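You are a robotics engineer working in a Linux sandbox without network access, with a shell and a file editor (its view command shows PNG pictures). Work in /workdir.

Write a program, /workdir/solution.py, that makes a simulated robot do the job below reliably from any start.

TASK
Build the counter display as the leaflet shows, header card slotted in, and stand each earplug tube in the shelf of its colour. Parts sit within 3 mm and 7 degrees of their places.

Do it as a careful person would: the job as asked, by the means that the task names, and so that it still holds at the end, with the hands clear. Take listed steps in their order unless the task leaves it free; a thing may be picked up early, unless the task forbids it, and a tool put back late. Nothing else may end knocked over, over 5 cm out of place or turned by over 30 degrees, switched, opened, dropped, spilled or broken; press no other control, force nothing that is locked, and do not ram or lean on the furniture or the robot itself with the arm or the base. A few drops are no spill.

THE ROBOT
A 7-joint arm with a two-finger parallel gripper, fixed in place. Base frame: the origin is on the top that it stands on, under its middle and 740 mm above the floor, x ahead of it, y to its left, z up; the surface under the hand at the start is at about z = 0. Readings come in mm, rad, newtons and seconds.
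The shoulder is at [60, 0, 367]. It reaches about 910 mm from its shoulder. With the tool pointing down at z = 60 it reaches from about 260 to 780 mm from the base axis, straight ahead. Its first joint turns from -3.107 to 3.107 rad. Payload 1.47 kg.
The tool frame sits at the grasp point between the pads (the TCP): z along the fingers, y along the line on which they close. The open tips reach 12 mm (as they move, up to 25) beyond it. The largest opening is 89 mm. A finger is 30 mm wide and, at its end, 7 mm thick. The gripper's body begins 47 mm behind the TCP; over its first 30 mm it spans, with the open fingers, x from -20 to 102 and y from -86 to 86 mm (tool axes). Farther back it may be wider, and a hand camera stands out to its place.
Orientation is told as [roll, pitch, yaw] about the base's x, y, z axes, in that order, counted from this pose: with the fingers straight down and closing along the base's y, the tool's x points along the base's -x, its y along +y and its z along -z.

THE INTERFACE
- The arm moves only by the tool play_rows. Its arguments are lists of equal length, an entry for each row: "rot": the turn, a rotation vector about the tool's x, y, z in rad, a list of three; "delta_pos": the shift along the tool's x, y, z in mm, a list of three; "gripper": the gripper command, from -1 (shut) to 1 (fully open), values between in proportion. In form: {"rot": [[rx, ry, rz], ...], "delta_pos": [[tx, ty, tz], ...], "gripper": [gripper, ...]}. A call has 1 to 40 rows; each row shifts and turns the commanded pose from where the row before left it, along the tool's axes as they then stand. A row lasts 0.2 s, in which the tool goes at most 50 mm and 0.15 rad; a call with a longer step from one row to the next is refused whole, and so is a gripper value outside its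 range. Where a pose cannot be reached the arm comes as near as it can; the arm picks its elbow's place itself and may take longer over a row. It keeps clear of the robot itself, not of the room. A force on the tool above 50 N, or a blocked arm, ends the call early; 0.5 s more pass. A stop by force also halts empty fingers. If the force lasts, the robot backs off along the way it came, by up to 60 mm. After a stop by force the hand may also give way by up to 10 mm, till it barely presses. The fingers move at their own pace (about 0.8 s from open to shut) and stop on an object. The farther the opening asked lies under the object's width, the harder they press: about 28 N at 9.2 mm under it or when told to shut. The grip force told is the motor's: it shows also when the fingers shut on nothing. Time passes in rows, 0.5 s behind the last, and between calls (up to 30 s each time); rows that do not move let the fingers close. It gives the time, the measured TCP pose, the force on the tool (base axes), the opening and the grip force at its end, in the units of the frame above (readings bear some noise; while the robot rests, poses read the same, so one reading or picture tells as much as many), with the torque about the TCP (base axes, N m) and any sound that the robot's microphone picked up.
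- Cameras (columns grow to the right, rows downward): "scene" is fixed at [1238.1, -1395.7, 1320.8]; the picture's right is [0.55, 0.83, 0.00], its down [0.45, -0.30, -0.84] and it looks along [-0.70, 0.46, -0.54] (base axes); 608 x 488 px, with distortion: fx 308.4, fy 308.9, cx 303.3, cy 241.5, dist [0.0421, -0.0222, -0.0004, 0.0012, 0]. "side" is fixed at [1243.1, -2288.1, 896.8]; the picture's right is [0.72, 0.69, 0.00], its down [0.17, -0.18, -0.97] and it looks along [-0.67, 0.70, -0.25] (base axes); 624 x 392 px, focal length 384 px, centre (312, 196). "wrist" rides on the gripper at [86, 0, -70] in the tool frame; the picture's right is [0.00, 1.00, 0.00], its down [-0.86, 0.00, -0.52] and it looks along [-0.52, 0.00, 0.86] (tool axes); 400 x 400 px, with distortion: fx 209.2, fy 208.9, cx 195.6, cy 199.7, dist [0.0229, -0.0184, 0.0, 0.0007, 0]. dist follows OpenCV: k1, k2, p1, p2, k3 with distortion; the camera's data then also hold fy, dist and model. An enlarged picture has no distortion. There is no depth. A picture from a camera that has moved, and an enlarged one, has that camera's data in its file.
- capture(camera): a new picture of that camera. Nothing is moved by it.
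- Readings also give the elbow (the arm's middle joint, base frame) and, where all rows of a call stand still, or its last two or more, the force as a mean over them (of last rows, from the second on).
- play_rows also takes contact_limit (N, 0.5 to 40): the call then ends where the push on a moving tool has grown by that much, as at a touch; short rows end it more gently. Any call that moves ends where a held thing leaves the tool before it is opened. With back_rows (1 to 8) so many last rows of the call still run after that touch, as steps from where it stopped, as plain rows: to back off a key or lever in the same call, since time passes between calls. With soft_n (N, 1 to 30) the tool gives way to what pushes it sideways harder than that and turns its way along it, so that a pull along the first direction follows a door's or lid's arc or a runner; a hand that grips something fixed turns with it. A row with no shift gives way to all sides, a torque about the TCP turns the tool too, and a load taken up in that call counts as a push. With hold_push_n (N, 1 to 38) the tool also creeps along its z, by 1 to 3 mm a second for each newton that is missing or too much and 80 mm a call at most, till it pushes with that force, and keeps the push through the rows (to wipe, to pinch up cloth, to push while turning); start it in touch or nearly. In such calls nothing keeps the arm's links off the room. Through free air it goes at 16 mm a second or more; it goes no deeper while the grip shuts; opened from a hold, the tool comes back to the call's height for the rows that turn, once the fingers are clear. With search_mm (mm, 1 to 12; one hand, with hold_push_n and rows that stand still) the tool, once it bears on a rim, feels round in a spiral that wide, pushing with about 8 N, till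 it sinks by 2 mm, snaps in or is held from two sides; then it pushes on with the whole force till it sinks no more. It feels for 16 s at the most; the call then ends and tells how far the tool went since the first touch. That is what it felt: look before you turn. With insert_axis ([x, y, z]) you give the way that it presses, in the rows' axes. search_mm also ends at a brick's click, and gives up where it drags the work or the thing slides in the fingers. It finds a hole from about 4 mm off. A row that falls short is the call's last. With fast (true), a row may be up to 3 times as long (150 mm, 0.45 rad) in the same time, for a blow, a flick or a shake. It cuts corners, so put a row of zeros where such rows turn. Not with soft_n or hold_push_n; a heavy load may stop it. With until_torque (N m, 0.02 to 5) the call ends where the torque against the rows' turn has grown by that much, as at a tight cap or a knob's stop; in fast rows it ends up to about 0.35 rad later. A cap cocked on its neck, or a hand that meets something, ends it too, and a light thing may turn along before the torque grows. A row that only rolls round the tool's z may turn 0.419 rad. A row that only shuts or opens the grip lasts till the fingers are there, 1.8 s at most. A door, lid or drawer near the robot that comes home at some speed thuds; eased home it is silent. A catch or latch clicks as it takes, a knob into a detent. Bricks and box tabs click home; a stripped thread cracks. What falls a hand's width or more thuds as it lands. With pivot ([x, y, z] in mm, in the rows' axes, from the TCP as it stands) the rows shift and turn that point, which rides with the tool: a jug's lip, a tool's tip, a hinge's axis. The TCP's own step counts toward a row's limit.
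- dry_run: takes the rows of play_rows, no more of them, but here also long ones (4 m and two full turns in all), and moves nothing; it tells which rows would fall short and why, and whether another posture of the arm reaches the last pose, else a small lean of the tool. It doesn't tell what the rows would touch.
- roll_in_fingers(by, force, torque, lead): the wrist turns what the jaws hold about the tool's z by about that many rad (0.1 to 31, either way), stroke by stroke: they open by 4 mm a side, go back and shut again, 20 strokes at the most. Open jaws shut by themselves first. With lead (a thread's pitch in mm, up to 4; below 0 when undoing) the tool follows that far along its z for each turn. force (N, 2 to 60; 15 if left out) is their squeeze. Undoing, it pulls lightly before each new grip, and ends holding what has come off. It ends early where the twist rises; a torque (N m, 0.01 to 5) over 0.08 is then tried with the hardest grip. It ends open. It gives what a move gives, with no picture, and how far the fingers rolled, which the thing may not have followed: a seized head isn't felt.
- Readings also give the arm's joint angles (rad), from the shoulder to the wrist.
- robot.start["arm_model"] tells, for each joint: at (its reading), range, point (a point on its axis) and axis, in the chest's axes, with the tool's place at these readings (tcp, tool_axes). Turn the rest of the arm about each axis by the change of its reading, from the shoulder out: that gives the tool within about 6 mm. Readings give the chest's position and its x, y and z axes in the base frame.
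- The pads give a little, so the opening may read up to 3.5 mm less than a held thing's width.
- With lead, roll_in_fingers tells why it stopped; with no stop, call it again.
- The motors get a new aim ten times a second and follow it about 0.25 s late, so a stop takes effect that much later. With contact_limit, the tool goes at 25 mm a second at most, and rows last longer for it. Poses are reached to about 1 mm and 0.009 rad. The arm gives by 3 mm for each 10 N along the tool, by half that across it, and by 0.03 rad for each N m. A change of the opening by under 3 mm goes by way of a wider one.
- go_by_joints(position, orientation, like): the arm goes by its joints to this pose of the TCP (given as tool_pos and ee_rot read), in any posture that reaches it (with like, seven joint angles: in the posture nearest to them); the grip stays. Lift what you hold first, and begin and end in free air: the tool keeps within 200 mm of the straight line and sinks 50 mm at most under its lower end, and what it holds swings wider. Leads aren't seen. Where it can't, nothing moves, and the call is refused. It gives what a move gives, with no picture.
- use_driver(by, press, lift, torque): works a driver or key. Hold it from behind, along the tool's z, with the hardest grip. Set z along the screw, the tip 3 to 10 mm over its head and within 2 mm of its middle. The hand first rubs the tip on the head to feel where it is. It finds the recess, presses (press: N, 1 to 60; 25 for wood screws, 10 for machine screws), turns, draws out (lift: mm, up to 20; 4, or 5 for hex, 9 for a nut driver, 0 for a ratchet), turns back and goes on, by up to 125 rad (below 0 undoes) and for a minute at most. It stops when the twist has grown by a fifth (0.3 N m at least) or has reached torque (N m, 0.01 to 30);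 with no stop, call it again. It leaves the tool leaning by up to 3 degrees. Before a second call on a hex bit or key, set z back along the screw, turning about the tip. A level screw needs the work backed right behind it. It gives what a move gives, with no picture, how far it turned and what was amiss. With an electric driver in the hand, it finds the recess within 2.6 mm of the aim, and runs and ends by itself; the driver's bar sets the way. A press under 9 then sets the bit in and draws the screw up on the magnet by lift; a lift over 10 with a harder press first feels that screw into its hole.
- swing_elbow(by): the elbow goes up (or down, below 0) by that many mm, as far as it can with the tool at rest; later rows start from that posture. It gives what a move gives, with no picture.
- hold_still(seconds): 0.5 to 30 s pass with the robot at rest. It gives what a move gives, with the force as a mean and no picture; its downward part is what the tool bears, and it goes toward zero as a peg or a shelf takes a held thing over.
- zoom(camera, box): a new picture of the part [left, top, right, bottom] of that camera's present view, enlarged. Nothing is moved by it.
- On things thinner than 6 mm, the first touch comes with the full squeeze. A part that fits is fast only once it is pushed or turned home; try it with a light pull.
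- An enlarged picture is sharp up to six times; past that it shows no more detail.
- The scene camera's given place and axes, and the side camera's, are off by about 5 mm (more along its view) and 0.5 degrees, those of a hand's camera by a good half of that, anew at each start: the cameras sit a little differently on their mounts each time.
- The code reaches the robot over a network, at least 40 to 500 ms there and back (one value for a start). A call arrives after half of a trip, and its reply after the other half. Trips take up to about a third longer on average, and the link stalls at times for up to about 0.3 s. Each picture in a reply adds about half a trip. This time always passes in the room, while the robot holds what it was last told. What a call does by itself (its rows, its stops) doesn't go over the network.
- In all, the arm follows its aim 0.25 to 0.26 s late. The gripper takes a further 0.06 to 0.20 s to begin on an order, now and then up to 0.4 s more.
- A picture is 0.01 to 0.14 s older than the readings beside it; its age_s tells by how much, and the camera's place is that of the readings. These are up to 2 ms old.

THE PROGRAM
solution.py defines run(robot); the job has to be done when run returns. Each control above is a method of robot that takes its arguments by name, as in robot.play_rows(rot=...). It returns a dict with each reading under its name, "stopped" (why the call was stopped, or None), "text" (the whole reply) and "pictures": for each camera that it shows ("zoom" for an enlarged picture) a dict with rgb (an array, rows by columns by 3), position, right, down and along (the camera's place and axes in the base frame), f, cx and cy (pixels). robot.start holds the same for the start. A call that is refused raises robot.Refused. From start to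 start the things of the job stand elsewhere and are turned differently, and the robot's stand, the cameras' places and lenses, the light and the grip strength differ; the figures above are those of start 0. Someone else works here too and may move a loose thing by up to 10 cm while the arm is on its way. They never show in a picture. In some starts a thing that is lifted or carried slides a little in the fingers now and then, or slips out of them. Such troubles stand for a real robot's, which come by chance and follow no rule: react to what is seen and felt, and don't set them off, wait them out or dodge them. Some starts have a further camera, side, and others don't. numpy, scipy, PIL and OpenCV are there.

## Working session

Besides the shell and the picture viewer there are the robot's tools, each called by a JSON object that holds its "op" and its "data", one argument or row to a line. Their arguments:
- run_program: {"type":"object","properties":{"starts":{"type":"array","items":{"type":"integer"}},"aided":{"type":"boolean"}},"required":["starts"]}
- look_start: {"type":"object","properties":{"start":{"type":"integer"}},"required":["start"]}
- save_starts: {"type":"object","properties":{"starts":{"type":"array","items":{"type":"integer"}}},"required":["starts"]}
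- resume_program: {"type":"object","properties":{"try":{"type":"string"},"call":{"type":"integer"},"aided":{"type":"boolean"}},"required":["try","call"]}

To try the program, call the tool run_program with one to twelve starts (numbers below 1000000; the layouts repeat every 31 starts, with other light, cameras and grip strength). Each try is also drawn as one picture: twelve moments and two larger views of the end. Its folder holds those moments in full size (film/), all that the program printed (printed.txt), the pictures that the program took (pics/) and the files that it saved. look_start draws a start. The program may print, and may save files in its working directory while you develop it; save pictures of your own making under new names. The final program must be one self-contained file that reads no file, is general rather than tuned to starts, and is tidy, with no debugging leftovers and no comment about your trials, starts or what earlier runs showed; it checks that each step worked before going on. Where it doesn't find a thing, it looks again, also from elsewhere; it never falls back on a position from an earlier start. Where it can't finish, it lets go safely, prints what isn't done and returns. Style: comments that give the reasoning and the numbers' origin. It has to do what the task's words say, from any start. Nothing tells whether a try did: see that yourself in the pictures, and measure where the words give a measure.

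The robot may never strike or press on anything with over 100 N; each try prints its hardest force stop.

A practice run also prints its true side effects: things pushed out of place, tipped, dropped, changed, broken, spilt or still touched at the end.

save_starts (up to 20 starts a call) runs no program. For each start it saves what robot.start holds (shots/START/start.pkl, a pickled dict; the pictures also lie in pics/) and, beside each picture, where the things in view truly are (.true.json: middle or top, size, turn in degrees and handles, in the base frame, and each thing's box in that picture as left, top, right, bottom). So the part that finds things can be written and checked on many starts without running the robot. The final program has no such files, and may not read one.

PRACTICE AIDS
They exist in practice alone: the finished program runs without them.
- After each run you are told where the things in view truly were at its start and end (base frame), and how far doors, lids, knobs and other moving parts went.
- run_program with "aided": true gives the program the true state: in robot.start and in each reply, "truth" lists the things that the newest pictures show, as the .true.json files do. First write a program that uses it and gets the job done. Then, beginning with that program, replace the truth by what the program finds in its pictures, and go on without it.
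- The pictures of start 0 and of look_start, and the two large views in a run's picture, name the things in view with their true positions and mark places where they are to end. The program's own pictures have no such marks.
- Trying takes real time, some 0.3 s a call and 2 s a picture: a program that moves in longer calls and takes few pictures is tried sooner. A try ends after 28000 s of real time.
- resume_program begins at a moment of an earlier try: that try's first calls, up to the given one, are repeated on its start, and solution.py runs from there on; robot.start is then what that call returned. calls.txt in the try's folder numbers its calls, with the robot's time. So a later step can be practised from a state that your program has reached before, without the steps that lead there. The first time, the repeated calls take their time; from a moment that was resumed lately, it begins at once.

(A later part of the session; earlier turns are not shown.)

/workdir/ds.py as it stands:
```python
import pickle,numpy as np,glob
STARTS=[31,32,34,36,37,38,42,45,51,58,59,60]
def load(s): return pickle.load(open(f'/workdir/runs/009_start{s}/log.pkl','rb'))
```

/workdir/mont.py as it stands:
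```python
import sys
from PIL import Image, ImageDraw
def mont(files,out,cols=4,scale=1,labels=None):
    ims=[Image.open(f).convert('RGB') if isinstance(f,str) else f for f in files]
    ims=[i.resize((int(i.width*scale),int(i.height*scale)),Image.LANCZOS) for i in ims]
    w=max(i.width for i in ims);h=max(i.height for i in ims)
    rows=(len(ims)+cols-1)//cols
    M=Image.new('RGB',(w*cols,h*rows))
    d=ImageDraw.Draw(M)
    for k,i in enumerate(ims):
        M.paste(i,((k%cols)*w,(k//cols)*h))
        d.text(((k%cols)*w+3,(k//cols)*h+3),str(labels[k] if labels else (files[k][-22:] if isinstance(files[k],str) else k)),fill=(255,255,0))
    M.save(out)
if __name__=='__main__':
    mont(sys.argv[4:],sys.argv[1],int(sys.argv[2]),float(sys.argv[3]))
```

{"op": "run_program", "data": {
  "starts": [177,178,179,180,183,185]
}}

```text
start 177: the program ran to its end; ended at 940 s after 497 calls; force stops 0; side effects: none; picture: runs/024_start177/film.png
truly, at the start (base frame, mm): stepped side middle [70.0, 280.0, 76.0], turned 0.0 degrees; stepped side middle [150.0, 280.0, 76.0], turned 0.0 degrees; display shelf middle [666.0, 293.0, 18.0], turned -176.0 degrees; earplug tube middle [681.0, 216.0, 27.0], turned -115.0 degrees; earplug tube middle [15.0, 290.0, 38.0], turned -32.0 degrees; earplug tube middle [168.0, 170.0, 38.0], turned 50.0 degrees; display shelf middle [545.0, 380.0, 19.0], turned 0.0 degrees; earplug tube middle [61.0, 419.0, 38.0], turned 159.0 degrees; earplug tube middle [585.0, 70.0, 27.0], turned 166.0 degrees; earplug tube middle [179.0, 301.0, 38.0], turned -178.0 degrees; display shelf middle [545.0, 240.0, 19.0], turned 0.0 degrees; earplug tube middle [648.0, 129.0, 27.0], turned -96.0 degrees; earplug tube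 middle [258.0, 106.0, 27.0], turned -42.0 degrees; earplug tube middle [579.0, 120.0, 27.0], turned 55.0 degrees; header card middle [110.0, 392.0, 51.0], turned 0.0 degrees; display plinth middle [320.0, 280.0, 19.0], turned 0.0 degrees
truly, at the end (base frame, mm): stepped side middle [245.0, 280.0, 81.0], turned 0.0 degrees; stepped side middle [395.0, 280.0, 81.0], turned 0.0 degrees; display shelf middle [321.0, 234.0, 47.0], turned -180.0 degrees; earplug tube middle [321.0, 233.0, 70.0], turned -72.0 degrees; earplug tube middle [281.0, 233.0, 70.0], turned 18.0 degrees; earplug tube middle [361.0, 233.0, 70.0], turned -27.0 degrees; display shelf middle [321.0, 272.0, 72.0], turned 0.0 degrees; earplug tube middle [361.0, 271.0, 95.0], turned 120.0 degrees; earplug tube middle [321.0, 271.0, 95.0], turned 143.0 degrees; earplug tube middle [280.0, 271.0, 95.0], turned 110.0 degrees; display shelf middle [320.0, 310.0, 97.0], turned 0.0 degrees; earplug tube middle [360.0, 309.0, 120.0], turned -102.0 degrees; earplug tube middle [321.0, 309.0, 120.0], turned -86.0 degrees; earplug tube middle [280.0, 309.0, 120.0], turned 76.0 degrees; header card middle [320.0, 337.0, 134.0], turned 0.0 degrees; display plinth middle [320.0, 280.0, 19.0], turned 0.0 degrees
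The display is built and filled.

start 178: the program ran to its end; ended at 893 s after 468 calls; force stops 0; side effects: none; picture: runs/024_start178/film.png
truly, at the start (base frame, mm): stepped side middle [170.0, 280.0, 76.0], turned 0.0 degrees; stepped side middle [250.0, 280.0, 76.0], turned 0.0 degrees; display shelf middle [645.0, 310.0, 19.0], turned 0.0 degrees; earplug tube middle [787.0, 176.0, 27.0], turned -121.0 degrees; earplug tube middle [105.0, 354.0, 38.0], turned 112.0 degrees; earplug tube middle [295.0, 349.0, 38.0], turned 106.0 degrees; display shelf middle [645.0, 380.0, 19.0], turned 0.0 degrees; earplug tube middle [184.0, 170.0, 38.0], turned 0.0 degrees; earplug tube middle [689.0, 120.0, 27.0], turned 82.0 degrees; earplug tube middle [719.0, 170.0, 38.0], turned 153.0 degrees; display shelf middle [645.0, 240.0, 19.0], turned 0.0 degrees; earplug tube middle [345.0, 131.0, 27.0], turned 78.0 degrees; earplug tube middle [289.0, 269.0, 38.0], turned 101.0 degrees; earplug tube middle [770.0, 85.0, 27.0], turned 76.0 degrees; header card middle [210.0, 392.0, 51.0], turned 0.0 degrees; towel middle [-36.0, 535.0, 20.0], its own corners [[-15.0, 438.0, 26.0], [-89.0, 421.0, 3.0], [-86.0, 468.0, 14.0], [78.0, 562.0, 12.0]], 27% lying open
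truly, at the end (base frame, mm): stepped side middle [345.0, 280.0, 81.0], turned 0.0 degrees; stepped side middle [495.0, 280.0, 81.0], turned 0.0 degrees; display shelf middle [421.0, 233.0, 47.0], turned 0.0 degrees; earplug tube middle [462.0, 233.0, 70.0], turned 139.0 degrees; earplug tube middle [380.0, 234.0, 70.0], turned 69.0 degrees; earplug tube middle [421.0, 233.0, 70.0], turned -1.0 degrees; display shelf middle [421.0, 271.0, 72.0], turned -180.0 degrees; earplug tube middle [421.0, 271.0, 95.0], turned 76.0 degrees; earplug tube middle [460.0, 271.0, 95.0], turned 108.0 degrees; earplug tube middle [381.0, 271.0, 95.0], turned 128.0 degrees; display shelf middle [420.0, 309.0, 97.0], turned 0.0 degrees; earplug tube middle [380.0, 308.0, 120.0], turned 103.0 degrees; earplug tube middle [460.0, 309.0, 120.0], turned -165.0 degrees; earplug tube middle [420.0, 309.0, 120.0], turned 119.0 degrees; header card middle [420.0, 336.0, 134.0], turned 0.0 degrees; display plinth middle [420.0, 280.0, 19.0], turned 0.0 degrees
The display is built and filled.

start 179: the program ran to its end; ended at 753 s after 468 calls; force stops 0; side effects: none; picture: runs/024_start179/film.png
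truly, at the start (base frame, mm): stepped side middle [220.0, 230.0, 76.0], turned 0.0 degrees; stepped side middle [300.0, 230.0, 76.0], turned 0.0 degrees; display shelf middle [695.0, 260.0, 19.0], turned 0.0 degrees; earplug tube middle [851.0, 200.0, 27.0], turned -29.0 degrees; earplug tube middle [179.0, 177.0, 38.0], turned -136.0 degrees; earplug tube middle [392.0, 349.0, 38.0], turned -102.0 degrees; display shelf middle [695.0, 330.0, 19.0], turned 0.0 degrees; earplug tube middle [159.0, 269.0, 38.0], turned 173.0 degrees; earplug tube middle [754.0, 79.0, 27.0], turned -65.0 degrees; earplug tube middle [347.0, 200.0, 38.0], turned -73.0 degrees; display shelf middle [695.0, 190.0, 19.0], turned 0.0 degrees; earplug tube middle [820.0, 271.0, 27.0], turned 176.0 degrees; earplug tube middle [257.0, 190.0, 38.0], turned -43.0 degrees; earplug tube middle [820.0, 113.0, 27.0], turned 58.0 degrees; header card middle [260.0, 342.0, 51.0], turned 0.0 degrees; towel middle [14.0, 485.0, 20.0], its own corners [[35.0, 388.0, 26.0], [-39.0, 371.0, 3.0], [-36.0, 418.0, 14.0], [128.0, 512.0, 12.0]], 27% lying open
truly, at the end (base frame, mm): stepped side middle [395.0, 229.0, 81.0], turned 0.0 degrees; stepped side middle [545.0, 229.0, 81.0], turned 0.0 degrees; display shelf middle [470.0, 183.0, 47.0], turned 0.0 degrees; earplug tube middle [470.0, 182.0, 70.0], turned 55.0 degrees; earplug tube middle [511.0, 182.0, 70.0], turned -53.0 degrees; earplug tube middle [431.0, 182.0, 70.0], turned 121.0 degrees; display shelf middle [471.0, 221.0, 72.0], turned 0.0 degrees; earplug tube middle [511.0, 220.0, 95.0], turned 35.0 degrees; earplug tube middle [471.0, 220.0, 95.0], turned -64.0 degrees; earplug tube middle [431.0, 220.0, 95.0], turned -172.0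 degrees; display shelf middle [470.0, 259.0, 97.0], turned 0.0 degrees; earplug tube middle [471.0, 258.0, 120.0], turned -106.0 degrees; earplug tube middle [430.0, 258.0, 120.0], turned 128.0 degrees; earplug tube middle [510.0, 258.0, 120.0], turned 163.0 degrees; header card middle [469.0, 286.0, 134.0], turned 0.0 degrees; display plinth middle [470.0, 230.0, 19.0], turned 0.0 degrees
The display is built and filled.

start 180: the program ran to its end; ended at 1213 s after 693 calls; force stops 0; side effects: none; picture: runs/024_start180/film.png
truly, at the start (base frame, mm): display shelf middle [310.0, -345.0, 19.0], turned -90.0 degrees; earplug tube middle [363.0, 8.0, 38.0], turned 135.0 degrees; earplug tube middle [452.0, 185.0, 9.0], turned -85.0 degrees; display shelf middle [367.0, -370.0, 19.0], turned 90.0 degrees; display shelf middle [240.0, -345.0, 19.0], turned -90.0 degrees; header card middle [392.0, 90.0, 51.0], turned -90.0 degrees; display leaflet middle [553.0, -95.0, 133.0], turned -90.0 degrees; towel middle [535.0, 336.0, 20.0], its own corners [[438.0, 315.0, 26.0], [421.0, 389.0, 3.0], [468.0, 386.0, 14.0], [562.0, 222.0, 12.0]], 27% lying open; display plinth middle [280.0, -120.0, 19.0], turned -90.0 degrees; display board middle [280.0, -120.0, 12.0], turned -90.0 degrees
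truly, at the end (base frame, mm): stepped side middle [281.0, -45.0, 81.0], turned -90.0 degrees; stepped side middle [280.0, -195.0, 81.0], turned -90.0 degrees; display shelf middle [234.0, -120.0, 47.0], turned 90.0 degrees; earplug tube middle [233.0, -160.0, 70.0], turned -158.0 degrees; earplug tube middle [233.0, -120.0, 70.0], turned 34.0 degrees; earplug tube middle [233.0, -79.0, 70.0], turned 17.0 degrees; display shelf middle [272.0, -121.0, 72.0], turned -90.0 degrees; earplug tube middle [272.0, -120.0, 95.0], turned 20.0 degrees; earplug tube middle [272.0, -162.0, 95.0], turned 87.0 degrees; earplug tube middle [273.0, -81.0, 95.0], turned -118.0 degrees; display shelf middle [310.0, -121.0, 97.0], turned 89.0 degrees; earplug tube middle [310.0, -121.0, 120.0], turned -77.0 degrees; earplug tube middle [310.0, -80.0, 120.0], turned -25.0 degrees; earplug tube middle [309.0, -161.0, 120.0], turned -134.0 degrees; header card middle [337.0, -121.0, 134.0], turned -90.0 degrees; display plinth middle [280.0, -120.0, 19.0], turned -90.0 degrees
The display is built and filled.

start 183: the program ran to its end; ended at 984 s after 534 calls; force stops 0; side effects: none; picture: runs/024_start183/film.png
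truly, at the start (base frame, mm): stepped side middle [247.0, 148.0, 76.0], turned -45.0 degrees; stepped side middle [304.0, 92.0, 76.0], turned -45.0 degrees; display shelf middle [605.0, -166.0, 19.0], turned -45.0 degrees; earplug tube middle [551.0, 83.0, 22.0], turned -117.0 degrees; earplug tube middle [250.0, 189.0, 38.0], turned 77.0 degrees; earplug tube middle [381.0, 279.0, 27.0], turned 79.0 degrees; display shelf middle [728.0, -176.0, 19.0], turned 138.0 degrees; earplug tube middle [274.0, 105.0, 38.0], turned -140.0 degrees; earplug tube middle [611.0, -402.0, 27.0], turned -87.0 degrees; earplug tube middle [473.0, -315.0, 9.0], turned 139.0 degrees; display shelf middle [555.0, -216.0, 19.0], turned -45.0 degrees; earplug tube middle [575.0, -357.0, 38.0], turned 124.0 degrees; earplug tube middle [390.0, 111.0, 38.0], turned -72.0 degrees; earplug tube middle [272.0, -127.0, 27.0], turned 81.0 degrees; header card middle [355.0, 199.0, 51.0], turned -45.0 degrees; display plinth middle [424.0, -28.0, 19.0], turned -45.0 degrees
truly, at the end (base frame, mm): stepped side middle [371.0, 24.0, 81.0], turned -45.0 degrees; stepped side middle [477.0, -82.0, 81.0], turned -45.0 degrees; display shelf middle [392.0, -63.0, 47.0], turned 135.0 degrees; earplug tube middle [391.0, -63.0, 70.0], turned -108.0 degrees; earplug tube middle [419.0, -91.0, 70.0], turned 43.0 degrees; earplug tube middle [363.0, -35.0, 70.0], turned -129.0 degrees; display shelf middle [418.0, -35.0, 72.0], turned -45.0 degrees; earplug tube middle [391.0, -6.0, 95.0], turned -35.0 degrees; earplug tube middle [446.0, -64.0, 95.0], turned 27.0 degrees; earplug tube middle [418.0, -36.0, 95.0], turned -19.0 degrees; display shelf middle [445.0, -8.0, 97.0], turned -45.0 degrees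; earplug tube middle [416.0, 19.0, 120.0], turned 169.0 degrees; earplug tube middle [472.0, -37.0, 120.0], turned 102.0 degrees; earplug tube middle [444.0, -9.0, 120.0], turned -14.0 degrees; header card middle [463.0, 11.0, 134.0], turned -45.0 degrees; display plinth middle [424.0, -29.0, 19.0], turned -45.0 degrees
The display is built and filled.

start 185: the program ran to its end; ended at 1217 s after 628 calls; force stops 0; side effects: none; picture: runs/024_start185/film.png
truly, at the start (base frame, mm): stepped side middle [70.0, 280.0, 76.0], turned 0.0 degrees; stepped side middle [150.0, 280.0, 76.0], turned 0.0 degrees; display shelf middle [545.0, 310.0, 19.0], turned 0.0 degrees; earplug tube middle [535.0, 170.0, 38.0], turned 0.0 degrees; earplug tube middle [256.0, 87.0, 27.0], turned -111.0 degrees; display shelf middle [631.0, 412.0, 19.0], turned -138.0 degrees; earplug tube middle [677.0, 269.0, 27.0], turned -124.0 degrees; earplug tube middle [451.0, 170.0, 38.0], turned 50.0 degrees; display shelf middle [545.0, 240.0, 19.0], turned 0.0 degrees; earplug tube middle [688.0, 230.0, 9.0], turned 99.0 degrees; earplug tube middle [573.0, 129.0, 27.0], turned 56.0 degrees; header card middle [110.0, 392.0, 51.0], turned 0.0 degrees; display plinth middle [320.0, 280.0, 19.0], turned 0.0 degrees; display board middle [320.0, 280.0, 12.0], turned 0.0 degrees
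truly, at the end (base frame, mm): stepped side middle [245.0, 280.0, 81.0], turned 0.0 degrees; stepped side middle [395.0, 280.0, 81.0], turned 0.0 degrees; display shelf middle [320.0, 233.0, 47.0], turned 0.0 degrees; earplug tube middle [320.0, 233.0, 70.0], turned -114.0 degrees; earplug tube middle [360.0, 232.0, 70.0], turned -34.0 degrees; earplug tube middle [280.0, 233.0, 70.0], turned 169.0 degrees; display shelf middle [320.0, 271.0, 72.0], turned -180.0 degrees; earplug tube middle [281.0, 271.0, 95.0], turned 105.0 degrees; earplug tube middle [320.0, 270.0, 95.0], turned -117.0 degrees; earplug tube middle [361.0, 271.0, 95.0], turned -86.0 degrees; display shelf middle [320.0, 309.0, 97.0], turned -180.0 degrees; earplug tube middle [360.0, 308.0, 120.0], turned 108.0 degrees; earplug tube middle [280.0, 308.0, 120.0], turned 115.0 degrees; earplug tube middle [321.0, 308.0, 120.0], turned 52.0 degrees; header card middle [320.0, 337.0, 134.0], turned 0.0 degrees; display plinth middle [320.0, 280.0, 19.0], turned 0.0 degrees
Trying again: the header card did not go into its place.
The display is built and filled.
```

```bash
cd /workdir && md5sum solution.py && ls runs | tail -8 && ls runs/024_start185 && cat runs/024_start185/printed.txt | cut -c1-200 | head -20
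```

```text
2223de7f569e7c3fbf308a40f9f3ccc5  solution.py
023_start166
023_start169
024_start177
024_start178
024_start179
024_start180
024_start183
024_start185
calls.txt
film
film.png
pics
printed.txt
solution.py
Trying again: the header card did not go into its place.
The display is built and filled.
```

View /workdir/runs/024_start185/film.png

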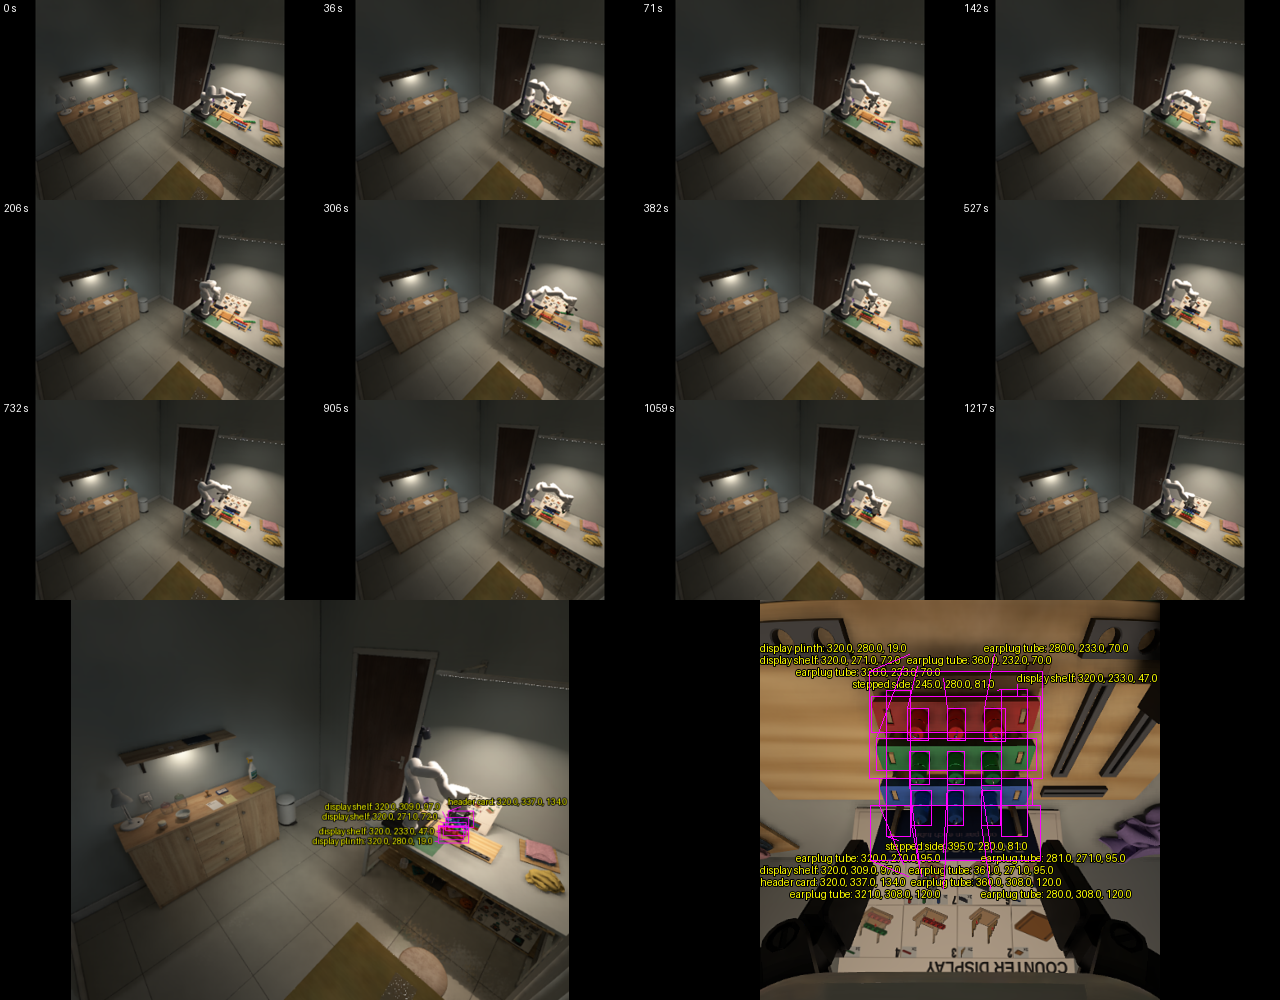

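{"op": "run_program", "data": {
  "starts": [176,198,199,201,202,203]
}}

```text
start 176: the program ran to its end; ended at 890 s after 489 calls; force stops 0; side effects: none; picture: runs/025_start176/film.png
truly, at the start (base frame, mm): stepped side middle [318.0, 78.0, 76.0], turned -45.0 degrees; stepped side middle [375.0, 21.0, 76.0], turned -45.0 degrees; display shelf middle [703.0, -255.0, 19.0], turned 141.0 degrees; earplug tube middle [580.0, -468.0, 27.0], turned 58.0 degrees; earplug tube middle [240.0, 98.0, 38.0], turned -43.0 degrees; earplug tube middle [322.0, 181.0, 38.0], turned 6.0 degrees; display shelf middle [726.0, -169.0, 19.0], turned -36.0 degrees; earplug tube middle [315.0, -160.0, 27.0], turned 47.0 degrees; earplug tube middle [646.0, -467.0, 27.0], turned -34.0 degrees; earplug tube middle [578.0, 8.0, 38.0], turned -19.0 degrees; display shelf middle [626.0, -286.0, 19.0], turned -45.0 degrees; earplug tube middle [705.0, -441.0, 27.0], turned -82.0 degrees; earplug tube middle [540.0, -299.0, 38.0], turned 5.0 degrees; header card middle [426.0, 129.0, 51.0], turned -45.0 degrees; display plinth middle [495.0, -99.0, 19.0], turned -45.0 degrees; display board middle [495.0, -99.0, 12.0], turned -45.0 degrees
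truly, at the end (base frame, mm): stepped side middle [441.0, -47.0, 81.0], turned -45.0 degrees; stepped side middle [547.0, -153.0, 81.0], turned -45.0 degrees; display shelf middle [461.0, -133.0, 47.0], turned 135.0 degrees; earplug tube middle [489.0, -162.0, 70.0], turned -110.0 degrees; earplug tube middle [433.0, -105.0, 70.0], turned -77.0 degrees; earplug tube middle [460.0, -133.0, 70.0], turned -19.0 degrees; display shelf middle [488.0, -106.0, 72.0], turned -45.0 degrees; earplug tube middle [487.0, -106.0, 95.0], turned 87.0 degrees; earplug tube middle [460.0, -79.0, 95.0], turned -125.0 degrees; earplug tube middle [516.0, -135.0, 95.0], turned -109.0 degrees; display shelf middle [515.0, -79.0, 97.0], turned -45.0 degrees; earplug tube middle [515.0, -80.0, 120.0], turned -8.0 degrees; earplug tube middle [543.0, -108.0, 120.0], turned 14.0 degrees; earplug tube middle [487.0, -52.0, 120.0], turned -135.0 degrees; header card middle [534.0, -60.0, 134.0], turned -45.0 degrees; display plinth middle [494.0, -100.0, 19.0], turned -45.0 degrees
The display is built and filled.

start 198: the program ran to its end; ended at 744 s after 482 calls; force stops 0; side effects: none; picture: runs/025_start198/film.png
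truly, at the start (base frame, mm): stepped side middle [70.0, 280.0, 76.0], turned 0.0 degrees; stepped side middle [150.0, 280.0, 76.0], turned 0.0 degrees; display shelf middle [545.0, 310.0, 19.0], turned 0.0 degrees; earplug tube middle [670.0, 261.0, 27.0], turned 83.0 degrees; display shelf middle [545.0, 380.0, 19.0], turned 0.0 degrees; earplug tube middle [233.0, 108.0, 27.0], turned -128.0 degrees; earplug tube middle [601.0, 445.0, 27.0], turned -27.0 degrees; earplug tube middle [634.0, 98.0, 27.0], turned -135.0 degrees; display shelf middle [545.0, 240.0, 19.0], turned 0.0 degrees; earplug tube middle [676.0, 143.0, 27.0], turned -77.0 degrees; earplug tube middle [562.0, 125.0, 27.0], turned -40.0 degrees; header card middle [110.0, 392.0, 51.0], turned 0.0 degrees; display plinth middle [320.0, 280.0, 19.0], turned 0.0 degrees; display board middle [320.0, 280.0, 12.0], turned 0.0 degrees
truly, at the end (base frame, mm): stepped side middle [245.0, 279.0, 81.0], turned 0.0 degrees; stepped side middle [395.0, 279.0, 81.0], turned 0.0 degrees; display shelf middle [321.0, 232.0, 47.0], turned 0.0 degrees; earplug tube middle [361.0, 231.0, 70.0], turned -44.0 degrees; earplug tube middle [281.0, 232.0, 70.0], turned 142.0 degrees; earplug tube middle [321.0, 231.0, 70.0], turned 25.0 degrees; display shelf middle [320.0, 270.0, 72.0], turned 0.0 degrees; earplug tube middle [321.0, 269.0, 95.0], turned 120.0 degrees; earplug tube middle [360.0, 269.0, 95.0], turned 120.0 degrees; earplug tube middle [280.0, 270.0, 95.0], turned 166.0 degrees; display shelf middle [321.0, 308.0, 97.0], turned 0.0 degrees; earplug tube middle [281.0, 307.0, 120.0], turned -53.0 degrees; earplug tube middle [360.0, 307.0, 120.0], turned -75.0 degrees; earplug tube middle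 [321.0, 307.0, 120.0], turned -27.0 degrees; header card middle [320.0, 335.0, 134.0], turned 0.0 degrees; display plinth middle [320.0, 279.0, 19.0], turned 0.0 degrees
The display is built and filled.

start 199: the program ran to its end; ended at 1221 s after 704 calls; force stops 0; side effects: none; picture: runs/025_start199/film.png
truly, at the start (base frame, mm): stepped side middle [70.0, 280.0, 76.0], turned 0.0 degrees; stepped side middle [150.0, 280.0, 76.0], turned 0.0 degrees; display shelf middle [545.0, 310.0, 19.0], turned 0.0 degrees; earplug tube middle [687.0, 307.0, 9.0], turned 86.0 degrees; earplug tube middle [264.0, 118.0, 27.0], turned -70.0 degrees; earplug tube middle [195.0, 250.0, 38.0], turned -61.0 degrees; display shelf middle [518.0, 399.0, 19.0], turned -178.0 degrees; earplug tube middle [646.0, 126.0, 27.0], turned 48.0 degrees; earplug tube middle [569.0, 113.0, 27.0], turned 102.0 degrees; display shelf middle [545.0, 240.0, 19.0], turned 0.0 degrees; earplug tube middle [657.0, 232.0, 38.0], turned 180.0 degrees; earplug tube middle [247.0, 172.0, 38.0], turned 142.0 degrees; earplug tube middle [493.0, 170.0, 38.0], turned 50.0 degrees; header card middle [110.0, 392.0, 51.0], turned 0.0 degrees; display plinth middle [320.0, 280.0, 19.0], turned 0.0 degrees; display board middle [320.0, 280.0, 12.0], turned 0.0 degrees
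truly, at the end (base frame, mm): stepped side middle [245.0, 279.0, 81.0], turned 0.0 degrees; stepped side middle [395.0, 280.0, 81.0], turned 0.0 degrees; display shelf middle [321.0, 233.0, 47.0], turned 0.0 degrees; earplug tube middle [362.0, 233.0, 70.0], turned -86.0 degrees; earplug tube middle [282.0, 233.0, 70.0], turned -86.0 degrees; earplug tube middle [321.0, 232.0, 70.0], turned 22.0 degrees; display shelf middle [321.0, 271.0, 72.0], turned -180.0 degrees; earplug tube middle [280.0, 270.0, 95.0], turned 97.0 degrees; earplug tube middle [320.0, 270.0, 95.0], turned 16.0 degrees; earplug tube middle [361.0, 270.0, 95.0], turned 65.0 degrees; display shelf middle [321.0, 309.0, 97.0], turned 0.0 degrees; earplug tube middle [280.0, 309.0, 120.0], turned -76.0 degrees; earplug tube middle [361.0, 308.0, 120.0], turned -57.0 degrees; earplug tube middle [321.0, 308.0, 120.0], turned -80.0 degrees; header card middle [320.0, 336.0, 134.0], turned 0.0 degrees; display plinth middle [320.0, 280.0, 19.0], turned 0.0 degrees
Trying again: a move was stopped: stopped in row 2: the held thing left the tool; the commanded pose is now the measured one.
Trying again: it slipped out of the fingers.
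The display is built and filled.

start 201: the program ran to its end; ended at 765 s after 470 calls; force stops 0; side effects: none; picture: runs/025_start201/film.png
truly, at the start (base frame, mm): stepped side middle [70.0, 280.0, 76.0], turned 0.0 degrees; stepped side middle [150.0, 280.0, 76.0], turned 0.0 degrees; display shelf middle [545.0, 310.0, 19.0], turned 0.0 degrees; earplug tube middle [628.0, 81.0, 27.0], turned -80.0 degrees; earplug tube middle [200.0, 210.0, 38.0], turned 109.0 degrees; earplug tube middle [196.0, 298.0, 38.0], turned -11.0 degrees; display shelf middle [545.0, 380.0, 19.0], turned 0.0 degrees; earplug tube middle [260.0, 150.0, 38.0], turned 164.0 degrees; earplug tube middle [717.0, 180.0, 27.0], turned -48.0 degrees; earplug tube middle [579.0, 89.0, 27.0], turned 138.0 degrees; display shelf middle [545.0, 240.0, 19.0], turned 0.0 degrees; earplug tube middle [577.0, 170.0, 38.0], turned 0.0 degrees; earplug tube middle [336.0, 384.0, 38.0], turned 105.0 degrees; earplug tube middle [685.0, 268.0, 27.0], turned -88.0 degrees; header card middle [110.0, 392.0, 51.0], turned 0.0 degrees; display plinth middle [320.0, 280.0, 19.0], turned 0.0 degrees
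truly, at the end (base frame, mm): stepped side middle [245.0, 279.0, 81.0], turned 0.0 degrees; stepped side middle [395.0, 280.0, 81.0], turned 0.0 degrees; display shelf middle [320.0, 233.0, 47.0], turned 0.0 degrees; earplug tube middle [279.0, 232.0, 70.0], turned -75.0 degrees; earplug tube middle [360.0, 232.0, 70.0], turned 14.0 degrees; earplug tube middle [320.0, 232.0, 70.0], turned 75.0 degrees; display shelf middle [320.0, 272.0, 72.0], turned 0.0 degrees; earplug tube middle [320.0, 271.0, 95.0], turned 85.0 degrees; earplug tube middle [361.0, 271.0, 95.0], turned -78.0 degrees; earplug tube middle [281.0, 272.0, 95.0], turned -56.0 degrees; display shelf middle [320.0, 309.0, 97.0], turned -180.0 degrees; earplug tube middle [281.0, 308.0, 120.0], turned -51.0 degrees; earplug tube middle [361.0, 309.0, 120.0], turned -107.0 degrees; earplug tube middle [321.0, 309.0, 120.0], turned 74.0 degrees; header card middle [320.0, 336.0, 134.0], turned 0.0 degrees; display plinth middle [320.0, 280.0, 19.0], turned 0.0 degrees
The display is built and filled.

start 202: the program ran to its end; ended at 782 s after 473 calls; force stops 0; side effects: none; picture: runs/025_start202/film.png
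truly, at the start (base frame, mm): stepped side middle [70.0, 280.0, 76.0], turned 0.0 degrees; stepped side middle [150.0, 280.0, 76.0], turned 0.0 degrees; display shelf middle [545.0, 310.0, 19.0], turned 0.0 degrees; earplug tube middle [631.0, 203.0, 38.0], turned -14.0 degrees; earplug tube middle [196.0, 298.0, 38.0], turned -2.0 degrees; earplug tube middle [232.0, 175.0, 38.0], turned 95.0 degrees; display shelf middle [591.0, 396.0, 19.0], turned -166.0 degrees; earplug tube middle [624.0, 85.0, 27.0], turned -78.0 degrees; earplug tube middle [469.0, 431.0, 27.0], turned 16.0 degrees; display shelf middle [703.0, 175.0, 8.0], turned -109.0 degrees; earplug tube middle [593.0, 242.0, 38.0], turned 71.0 degrees; earplug tube middle [235.0, 403.0, 38.0], turned -121.0 degrees; earplug tube middle [287.0, 112.0, 27.0], turned -94.0 degrees; header card middle [110.0, 392.0, 51.0], turned 0.0 degrees; display plinth middle [320.0, 280.0, 19.0], turned 0.0 degrees; display board middle [320.0, 280.0, 12.0], turned 0.0 degrees
truly, at the end (base frame, mm): stepped side middle [245.0, 280.0, 81.0], turned 0.0 degrees; stepped side middle [395.0, 279.0, 81.0], turned 0.0 degrees; display shelf middle [321.0, 233.0, 47.0], turned 0.0 degrees; earplug tube middle [321.0, 232.0, 70.0], turned -14.0 degrees; earplug tube middle [361.0, 232.0, 70.0], turned 91.0 degrees; earplug tube middle [281.0, 233.0, 70.0], turned -3.0 degrees; display shelf middle [321.0, 271.0, 72.0], turned 180.0 degrees; earplug tube middle [361.0, 270.0, 95.0], turned -170.0 degrees; earplug tube middle [321.0, 270.0, 95.0], turned -94.0 degrees; earplug tube middle [281.0, 270.0, 95.0], turned -40.0 degrees; display shelf middle [320.0, 309.0, 97.0], turned 180.0 degrees; earplug tube middle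 [360.0, 308.0, 120.0], turned -105.0 degrees; earplug tube middle [280.0, 308.0, 120.0], turned 13.0 degrees; earplug tube middle [321.0, 308.0, 120.0], turned -10.0 degrees; header card middle [320.0, 336.0, 134.0], turned 0.0 degrees; display plinth middle [320.0, 280.0, 19.0], turned 0.0 degrees
The display is built and filled.

start 203: the program ran to its end; ended at 1064 s after 571 calls; force stops 0; side effects: none; picture: runs/025_start203/film.png
truly, at the start (base frame, mm): stepped side middle [70.0, 280.0, 76.0], turned 0.0 degrees; stepped side middle [150.0, 280.0, 76.0], turned 0.0 degrees; display shelf middle [532.0, 295.0, 19.0], turned 179.0 degrees; earplug tube middle [697.0, 232.0, 27.0], turned -156.0 degrees; display shelf middle [545.0, 380.0, 19.0], turned 0.0 degrees; earplug tube middle [615.0, 448.0, 9.0], turned -9.0 degrees; earplug tube middle [557.0, 434.0, 27.0], turned 157.0 degrees; display shelf middle [545.0, 240.0, 19.0], turned 0.0 degrees; earplug tube middle [699.0, 159.0, 27.0], turned 141.0 degrees; earplug tube middle [284.0, 401.0, 38.0], turned 144.0 degrees; earplug tube middle [273.0, 117.0, 27.0], turned 30.0 degrees; header card middle [110.0, 392.0, 51.0], turned 0.0 degrees; display plinth middle [320.0, 280.0, 19.0], turned 0.0 degrees; display board middle [320.0, 280.0, 12.0], turned 0.0 degrees
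truly, at the end (base frame, mm): stepped side middle [245.0, 279.0, 81.0], turned 0.0 degrees; stepped side middle [395.0, 280.0, 81.0], turned 0.0 degrees; display shelf middle [320.0, 233.0, 47.0], turned -180.0 degrees; earplug tube middle [360.0, 233.0, 70.0], turned -123.0 degrees; earplug tube middle [281.0, 232.0, 70.0], turned 21.0 degrees; earplug tube middle [321.0, 232.0, 70.0], turned 146.0 degrees; display shelf middle [320.0, 271.0, 72.0], turned 0.0 degrees; earplug tube middle [281.0, 271.0, 95.0], turned 39.0 degrees; earplug tube middle [360.0, 272.0, 95.0], turned 93.0 degrees; earplug tube middle [320.0, 271.0, 95.0], turned -39.0 degrees; display shelf middle [320.0, 309.0, 97.0], turned 0.0 degrees; earplug tube middle [320.0, 308.0, 120.0], turned 155.0 degrees; earplug tube middle [361.0, 309.0, 120.0], turned 1.0 degrees; earplug tube middle [280.0, 309.0, 120.0], turned -178.0 degrees; header card middle [320.0, 337.0, 134.0], turned 0.0 degrees; display plinth middle [320.0, 280.0, 19.0], turned 0.0 degrees
The display is built and filled.
```

```bash
cd /workdir && cat dev.py | head -70 && cat summ.py
```

```text
Run014 lessons: programs run on THIS machine (4GB, 2 cores) -> keep RSS small; inv by transpose blew up (scale) -> np.linalg.inv; lost placed card -> hand hit it (need ghosts); side in-hand false solution (use all edges + pads must overlap)
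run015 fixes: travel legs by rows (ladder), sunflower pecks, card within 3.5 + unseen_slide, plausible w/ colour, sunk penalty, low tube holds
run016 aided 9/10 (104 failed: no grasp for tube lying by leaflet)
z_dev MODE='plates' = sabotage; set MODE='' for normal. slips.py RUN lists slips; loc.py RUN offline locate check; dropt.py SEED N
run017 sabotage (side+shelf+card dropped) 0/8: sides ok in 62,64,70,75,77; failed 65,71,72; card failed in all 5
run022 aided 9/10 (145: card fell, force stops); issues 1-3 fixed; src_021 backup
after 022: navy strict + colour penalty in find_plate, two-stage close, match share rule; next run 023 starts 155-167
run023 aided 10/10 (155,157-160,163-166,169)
import os;os.environ["OPENBLAS_NUM_THREADS"]="1"
import glob,pickle,numpy as np,sys,time
from PIL import Image
from mont import mont
from ds import *
for _f in sorted(glob.glob('/workdir/src/[a-s]_*.py')): exec(compile(open(_f).read(),_f,'exec'))
np.set_printoptions(precision=2,suppress=True,linewidth=170)
def toolof(r): return pose(r["tool_pos"], Rotation.from_euler("xyz", r["ee_rot"]).as_matrix() @ TOOL_DOWN)
def pics(s):
    LOG,TR,B,st=load(s);lens=Lens(st['pictures']['wrist'],toolof(st))
    P=[Picture(l[2],lens,toolof(l[1]),l[1]['opening']) for l in LOG]
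    for p,l in zip(P,LOG): p.tag=l[0];p.raw=l[2]['rgb']
    lens.balance(P[:3])
    return P,TR,B,lens
def classes(p):
    o=np.repeat(p.rgb.mean(2,keepdims=True),3,2)*0.6
    for n,c in (('wood',(200,160,60)),('red',(255,0,0)),('green',(0,255,0)),('blue',(40,80,255))):
        m=p.feature(n)[...,None];o=o*(1-m)+m*np.array(c)
    return o
def draw(p,shapes=(),T=np.eye(4),s=2,gain=1.4,img=None,col=(255,255,255),cover=None):
    im=np.clip((p.rgb if img is None else img)*gain,0,255).astype(np.uint8)
    if cover is not None: im[p.depths(cover)<300]//=2
    im=cv2.resize(im,None,fx=s,fy=s,interpolation=cv2.INTER_CUBIC)
    for f,c in shapes:
        pts,n=p.outline(apply(T,c),1.0)
        for u in (p.project(pts)[0]+.5)*s-.5:
            u=np.round(u).astype(int)
            if (u>=0).all() and (u<400*s).all(): im[u[1],u[0]]=col
    return Image.fromarray(im)

def bc(*s): return Boxes.of(s).corners()[0]
def dims(sets,feature,span,reach=1.5):
    """sets: list of (pictures,T,hiding); refine the six faces of a box"""
    span=np.array(span,float)
    for it,rc in enumerate((reach*2,reach,reach)):
        A=[];b=[]
        for P,T,hid in sets:
            for p in P:
                if not hasattr(p,'cov'): p.cov=p.depths(hid)
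                pts,out=p.outline(apply(T,bc(*span)),1.0)
                if not len(pts): continue
                px,d=p.project(pts);ok=p.read(p.cov,px,0)>d-4
                if not ok.any(): continue
                pts,out,px,d=pts[ok],out[ok],px[ok],d[ok]
                f=p.edges(feature,px,out,max(2,rc*p.f/d.mean()))
                pl=unit(np.column_stack([out,-((out*(px-p.centre)).sum(1)+f)/p.f]));loc=apply(inv(p.camera),pts)
                own=pl@p.camera[:3,:3].T@T[:3,:3];l=apply(inv(T),pts)
                J=np.stack([own[:,k//2]*(np.abs(l[:,k//2]-span[k])<1e-4) for k in range(6)],1)
                g=np.isfinite(f);w=1/np.hypot(.5*d/p.f,.15)
                A.append((J*w[:,None])[g]);b.append(((pl*loc).sum(1)*w)[g])
        A=np.concatenate(A);b=np.concatenate(b);x=np.zeros(6)
        for _ in range(8):
            w=1/(1+((b+A@x)/1.5)**2)**2
            x=-np.linalg.solve(A.T*w@A+np.eye(6)*3,A.T@(w*b))
        span+=x
    return span,np.median(np.abs(b+A@x)),len(b)
def orth(p,T,O,U,V,ur,vr,s=4,grid=10,gain=1.3):
    import ortho as o
    C=inv(T)@p.camera
    return o.ortho(dict(position=C[:3,3],right=C[:3,0],down=C[:3,1],along=C[:3,2],f=p.f,cx=p.centre[0]+.5,cy=p.centre[1]+.5,rgb=p.raw),O,U,V,ur,vr,s,grid,gain)
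class RL:
    def __init__(s,run):
        s.L=pickle.load(open(glob.glob(f'/workdir/runs/{run}*/pics.pkl')[0],'rb'))
    def pic(s,i):
        d=s.L[i];l=Lens.__new__(Lens);l.mount=l.nominal=d['mount'];l.cast=d['cast']
        p=Picture(d['data'],l,d['tool'],d['opening']);p.raw=d['data']['rgb'];return p
    def world(s,i):
        b,pl,lf,th=s.L[i]['world'];w=World(KIN,b);w.follow(lf,[t[1] for t in th[2:5]]);w.plinth=pl
        for t,x in zip(w.parts+w.tubes,th): t.pose,t.placed=x[2],x[3]
        return w
import sys,glob,re
# summ.py RUN : one block of anomalies per start
for d in sorted(glob.glob(f'/workdir/runs/{sys.argv[1]}*')):
    try: L=open(d+'/log.txt').read().split('\n')
    except Exception: print(d,'no log');continue
    s=int(d.split('start')[1]);o=[];n=lambda k:sum(k in l for l in L)
    for l in L:
        l=re.sub(' +',' ',l.strip())
        if '!!!!' in l: o.append(l.replace('!!!! ','').replace('Trying again: ','').replace('the ','').replace('The display is built and filled.','DONE')[:60])
        elif 'left the tool' not in l and 'REFUSED' not in l and ('Error' in l or 'play_rows' in l or 'go_by' in l): o.append(l[:130])
    print(f'{s} (L{s%31}) ref{n("REFUSED")} miss{n("MISS")} surv{n("LOCATE")} spot{n(" spot ")}',' | '.join(o),L[-2:][0].strip()[-28:])
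```

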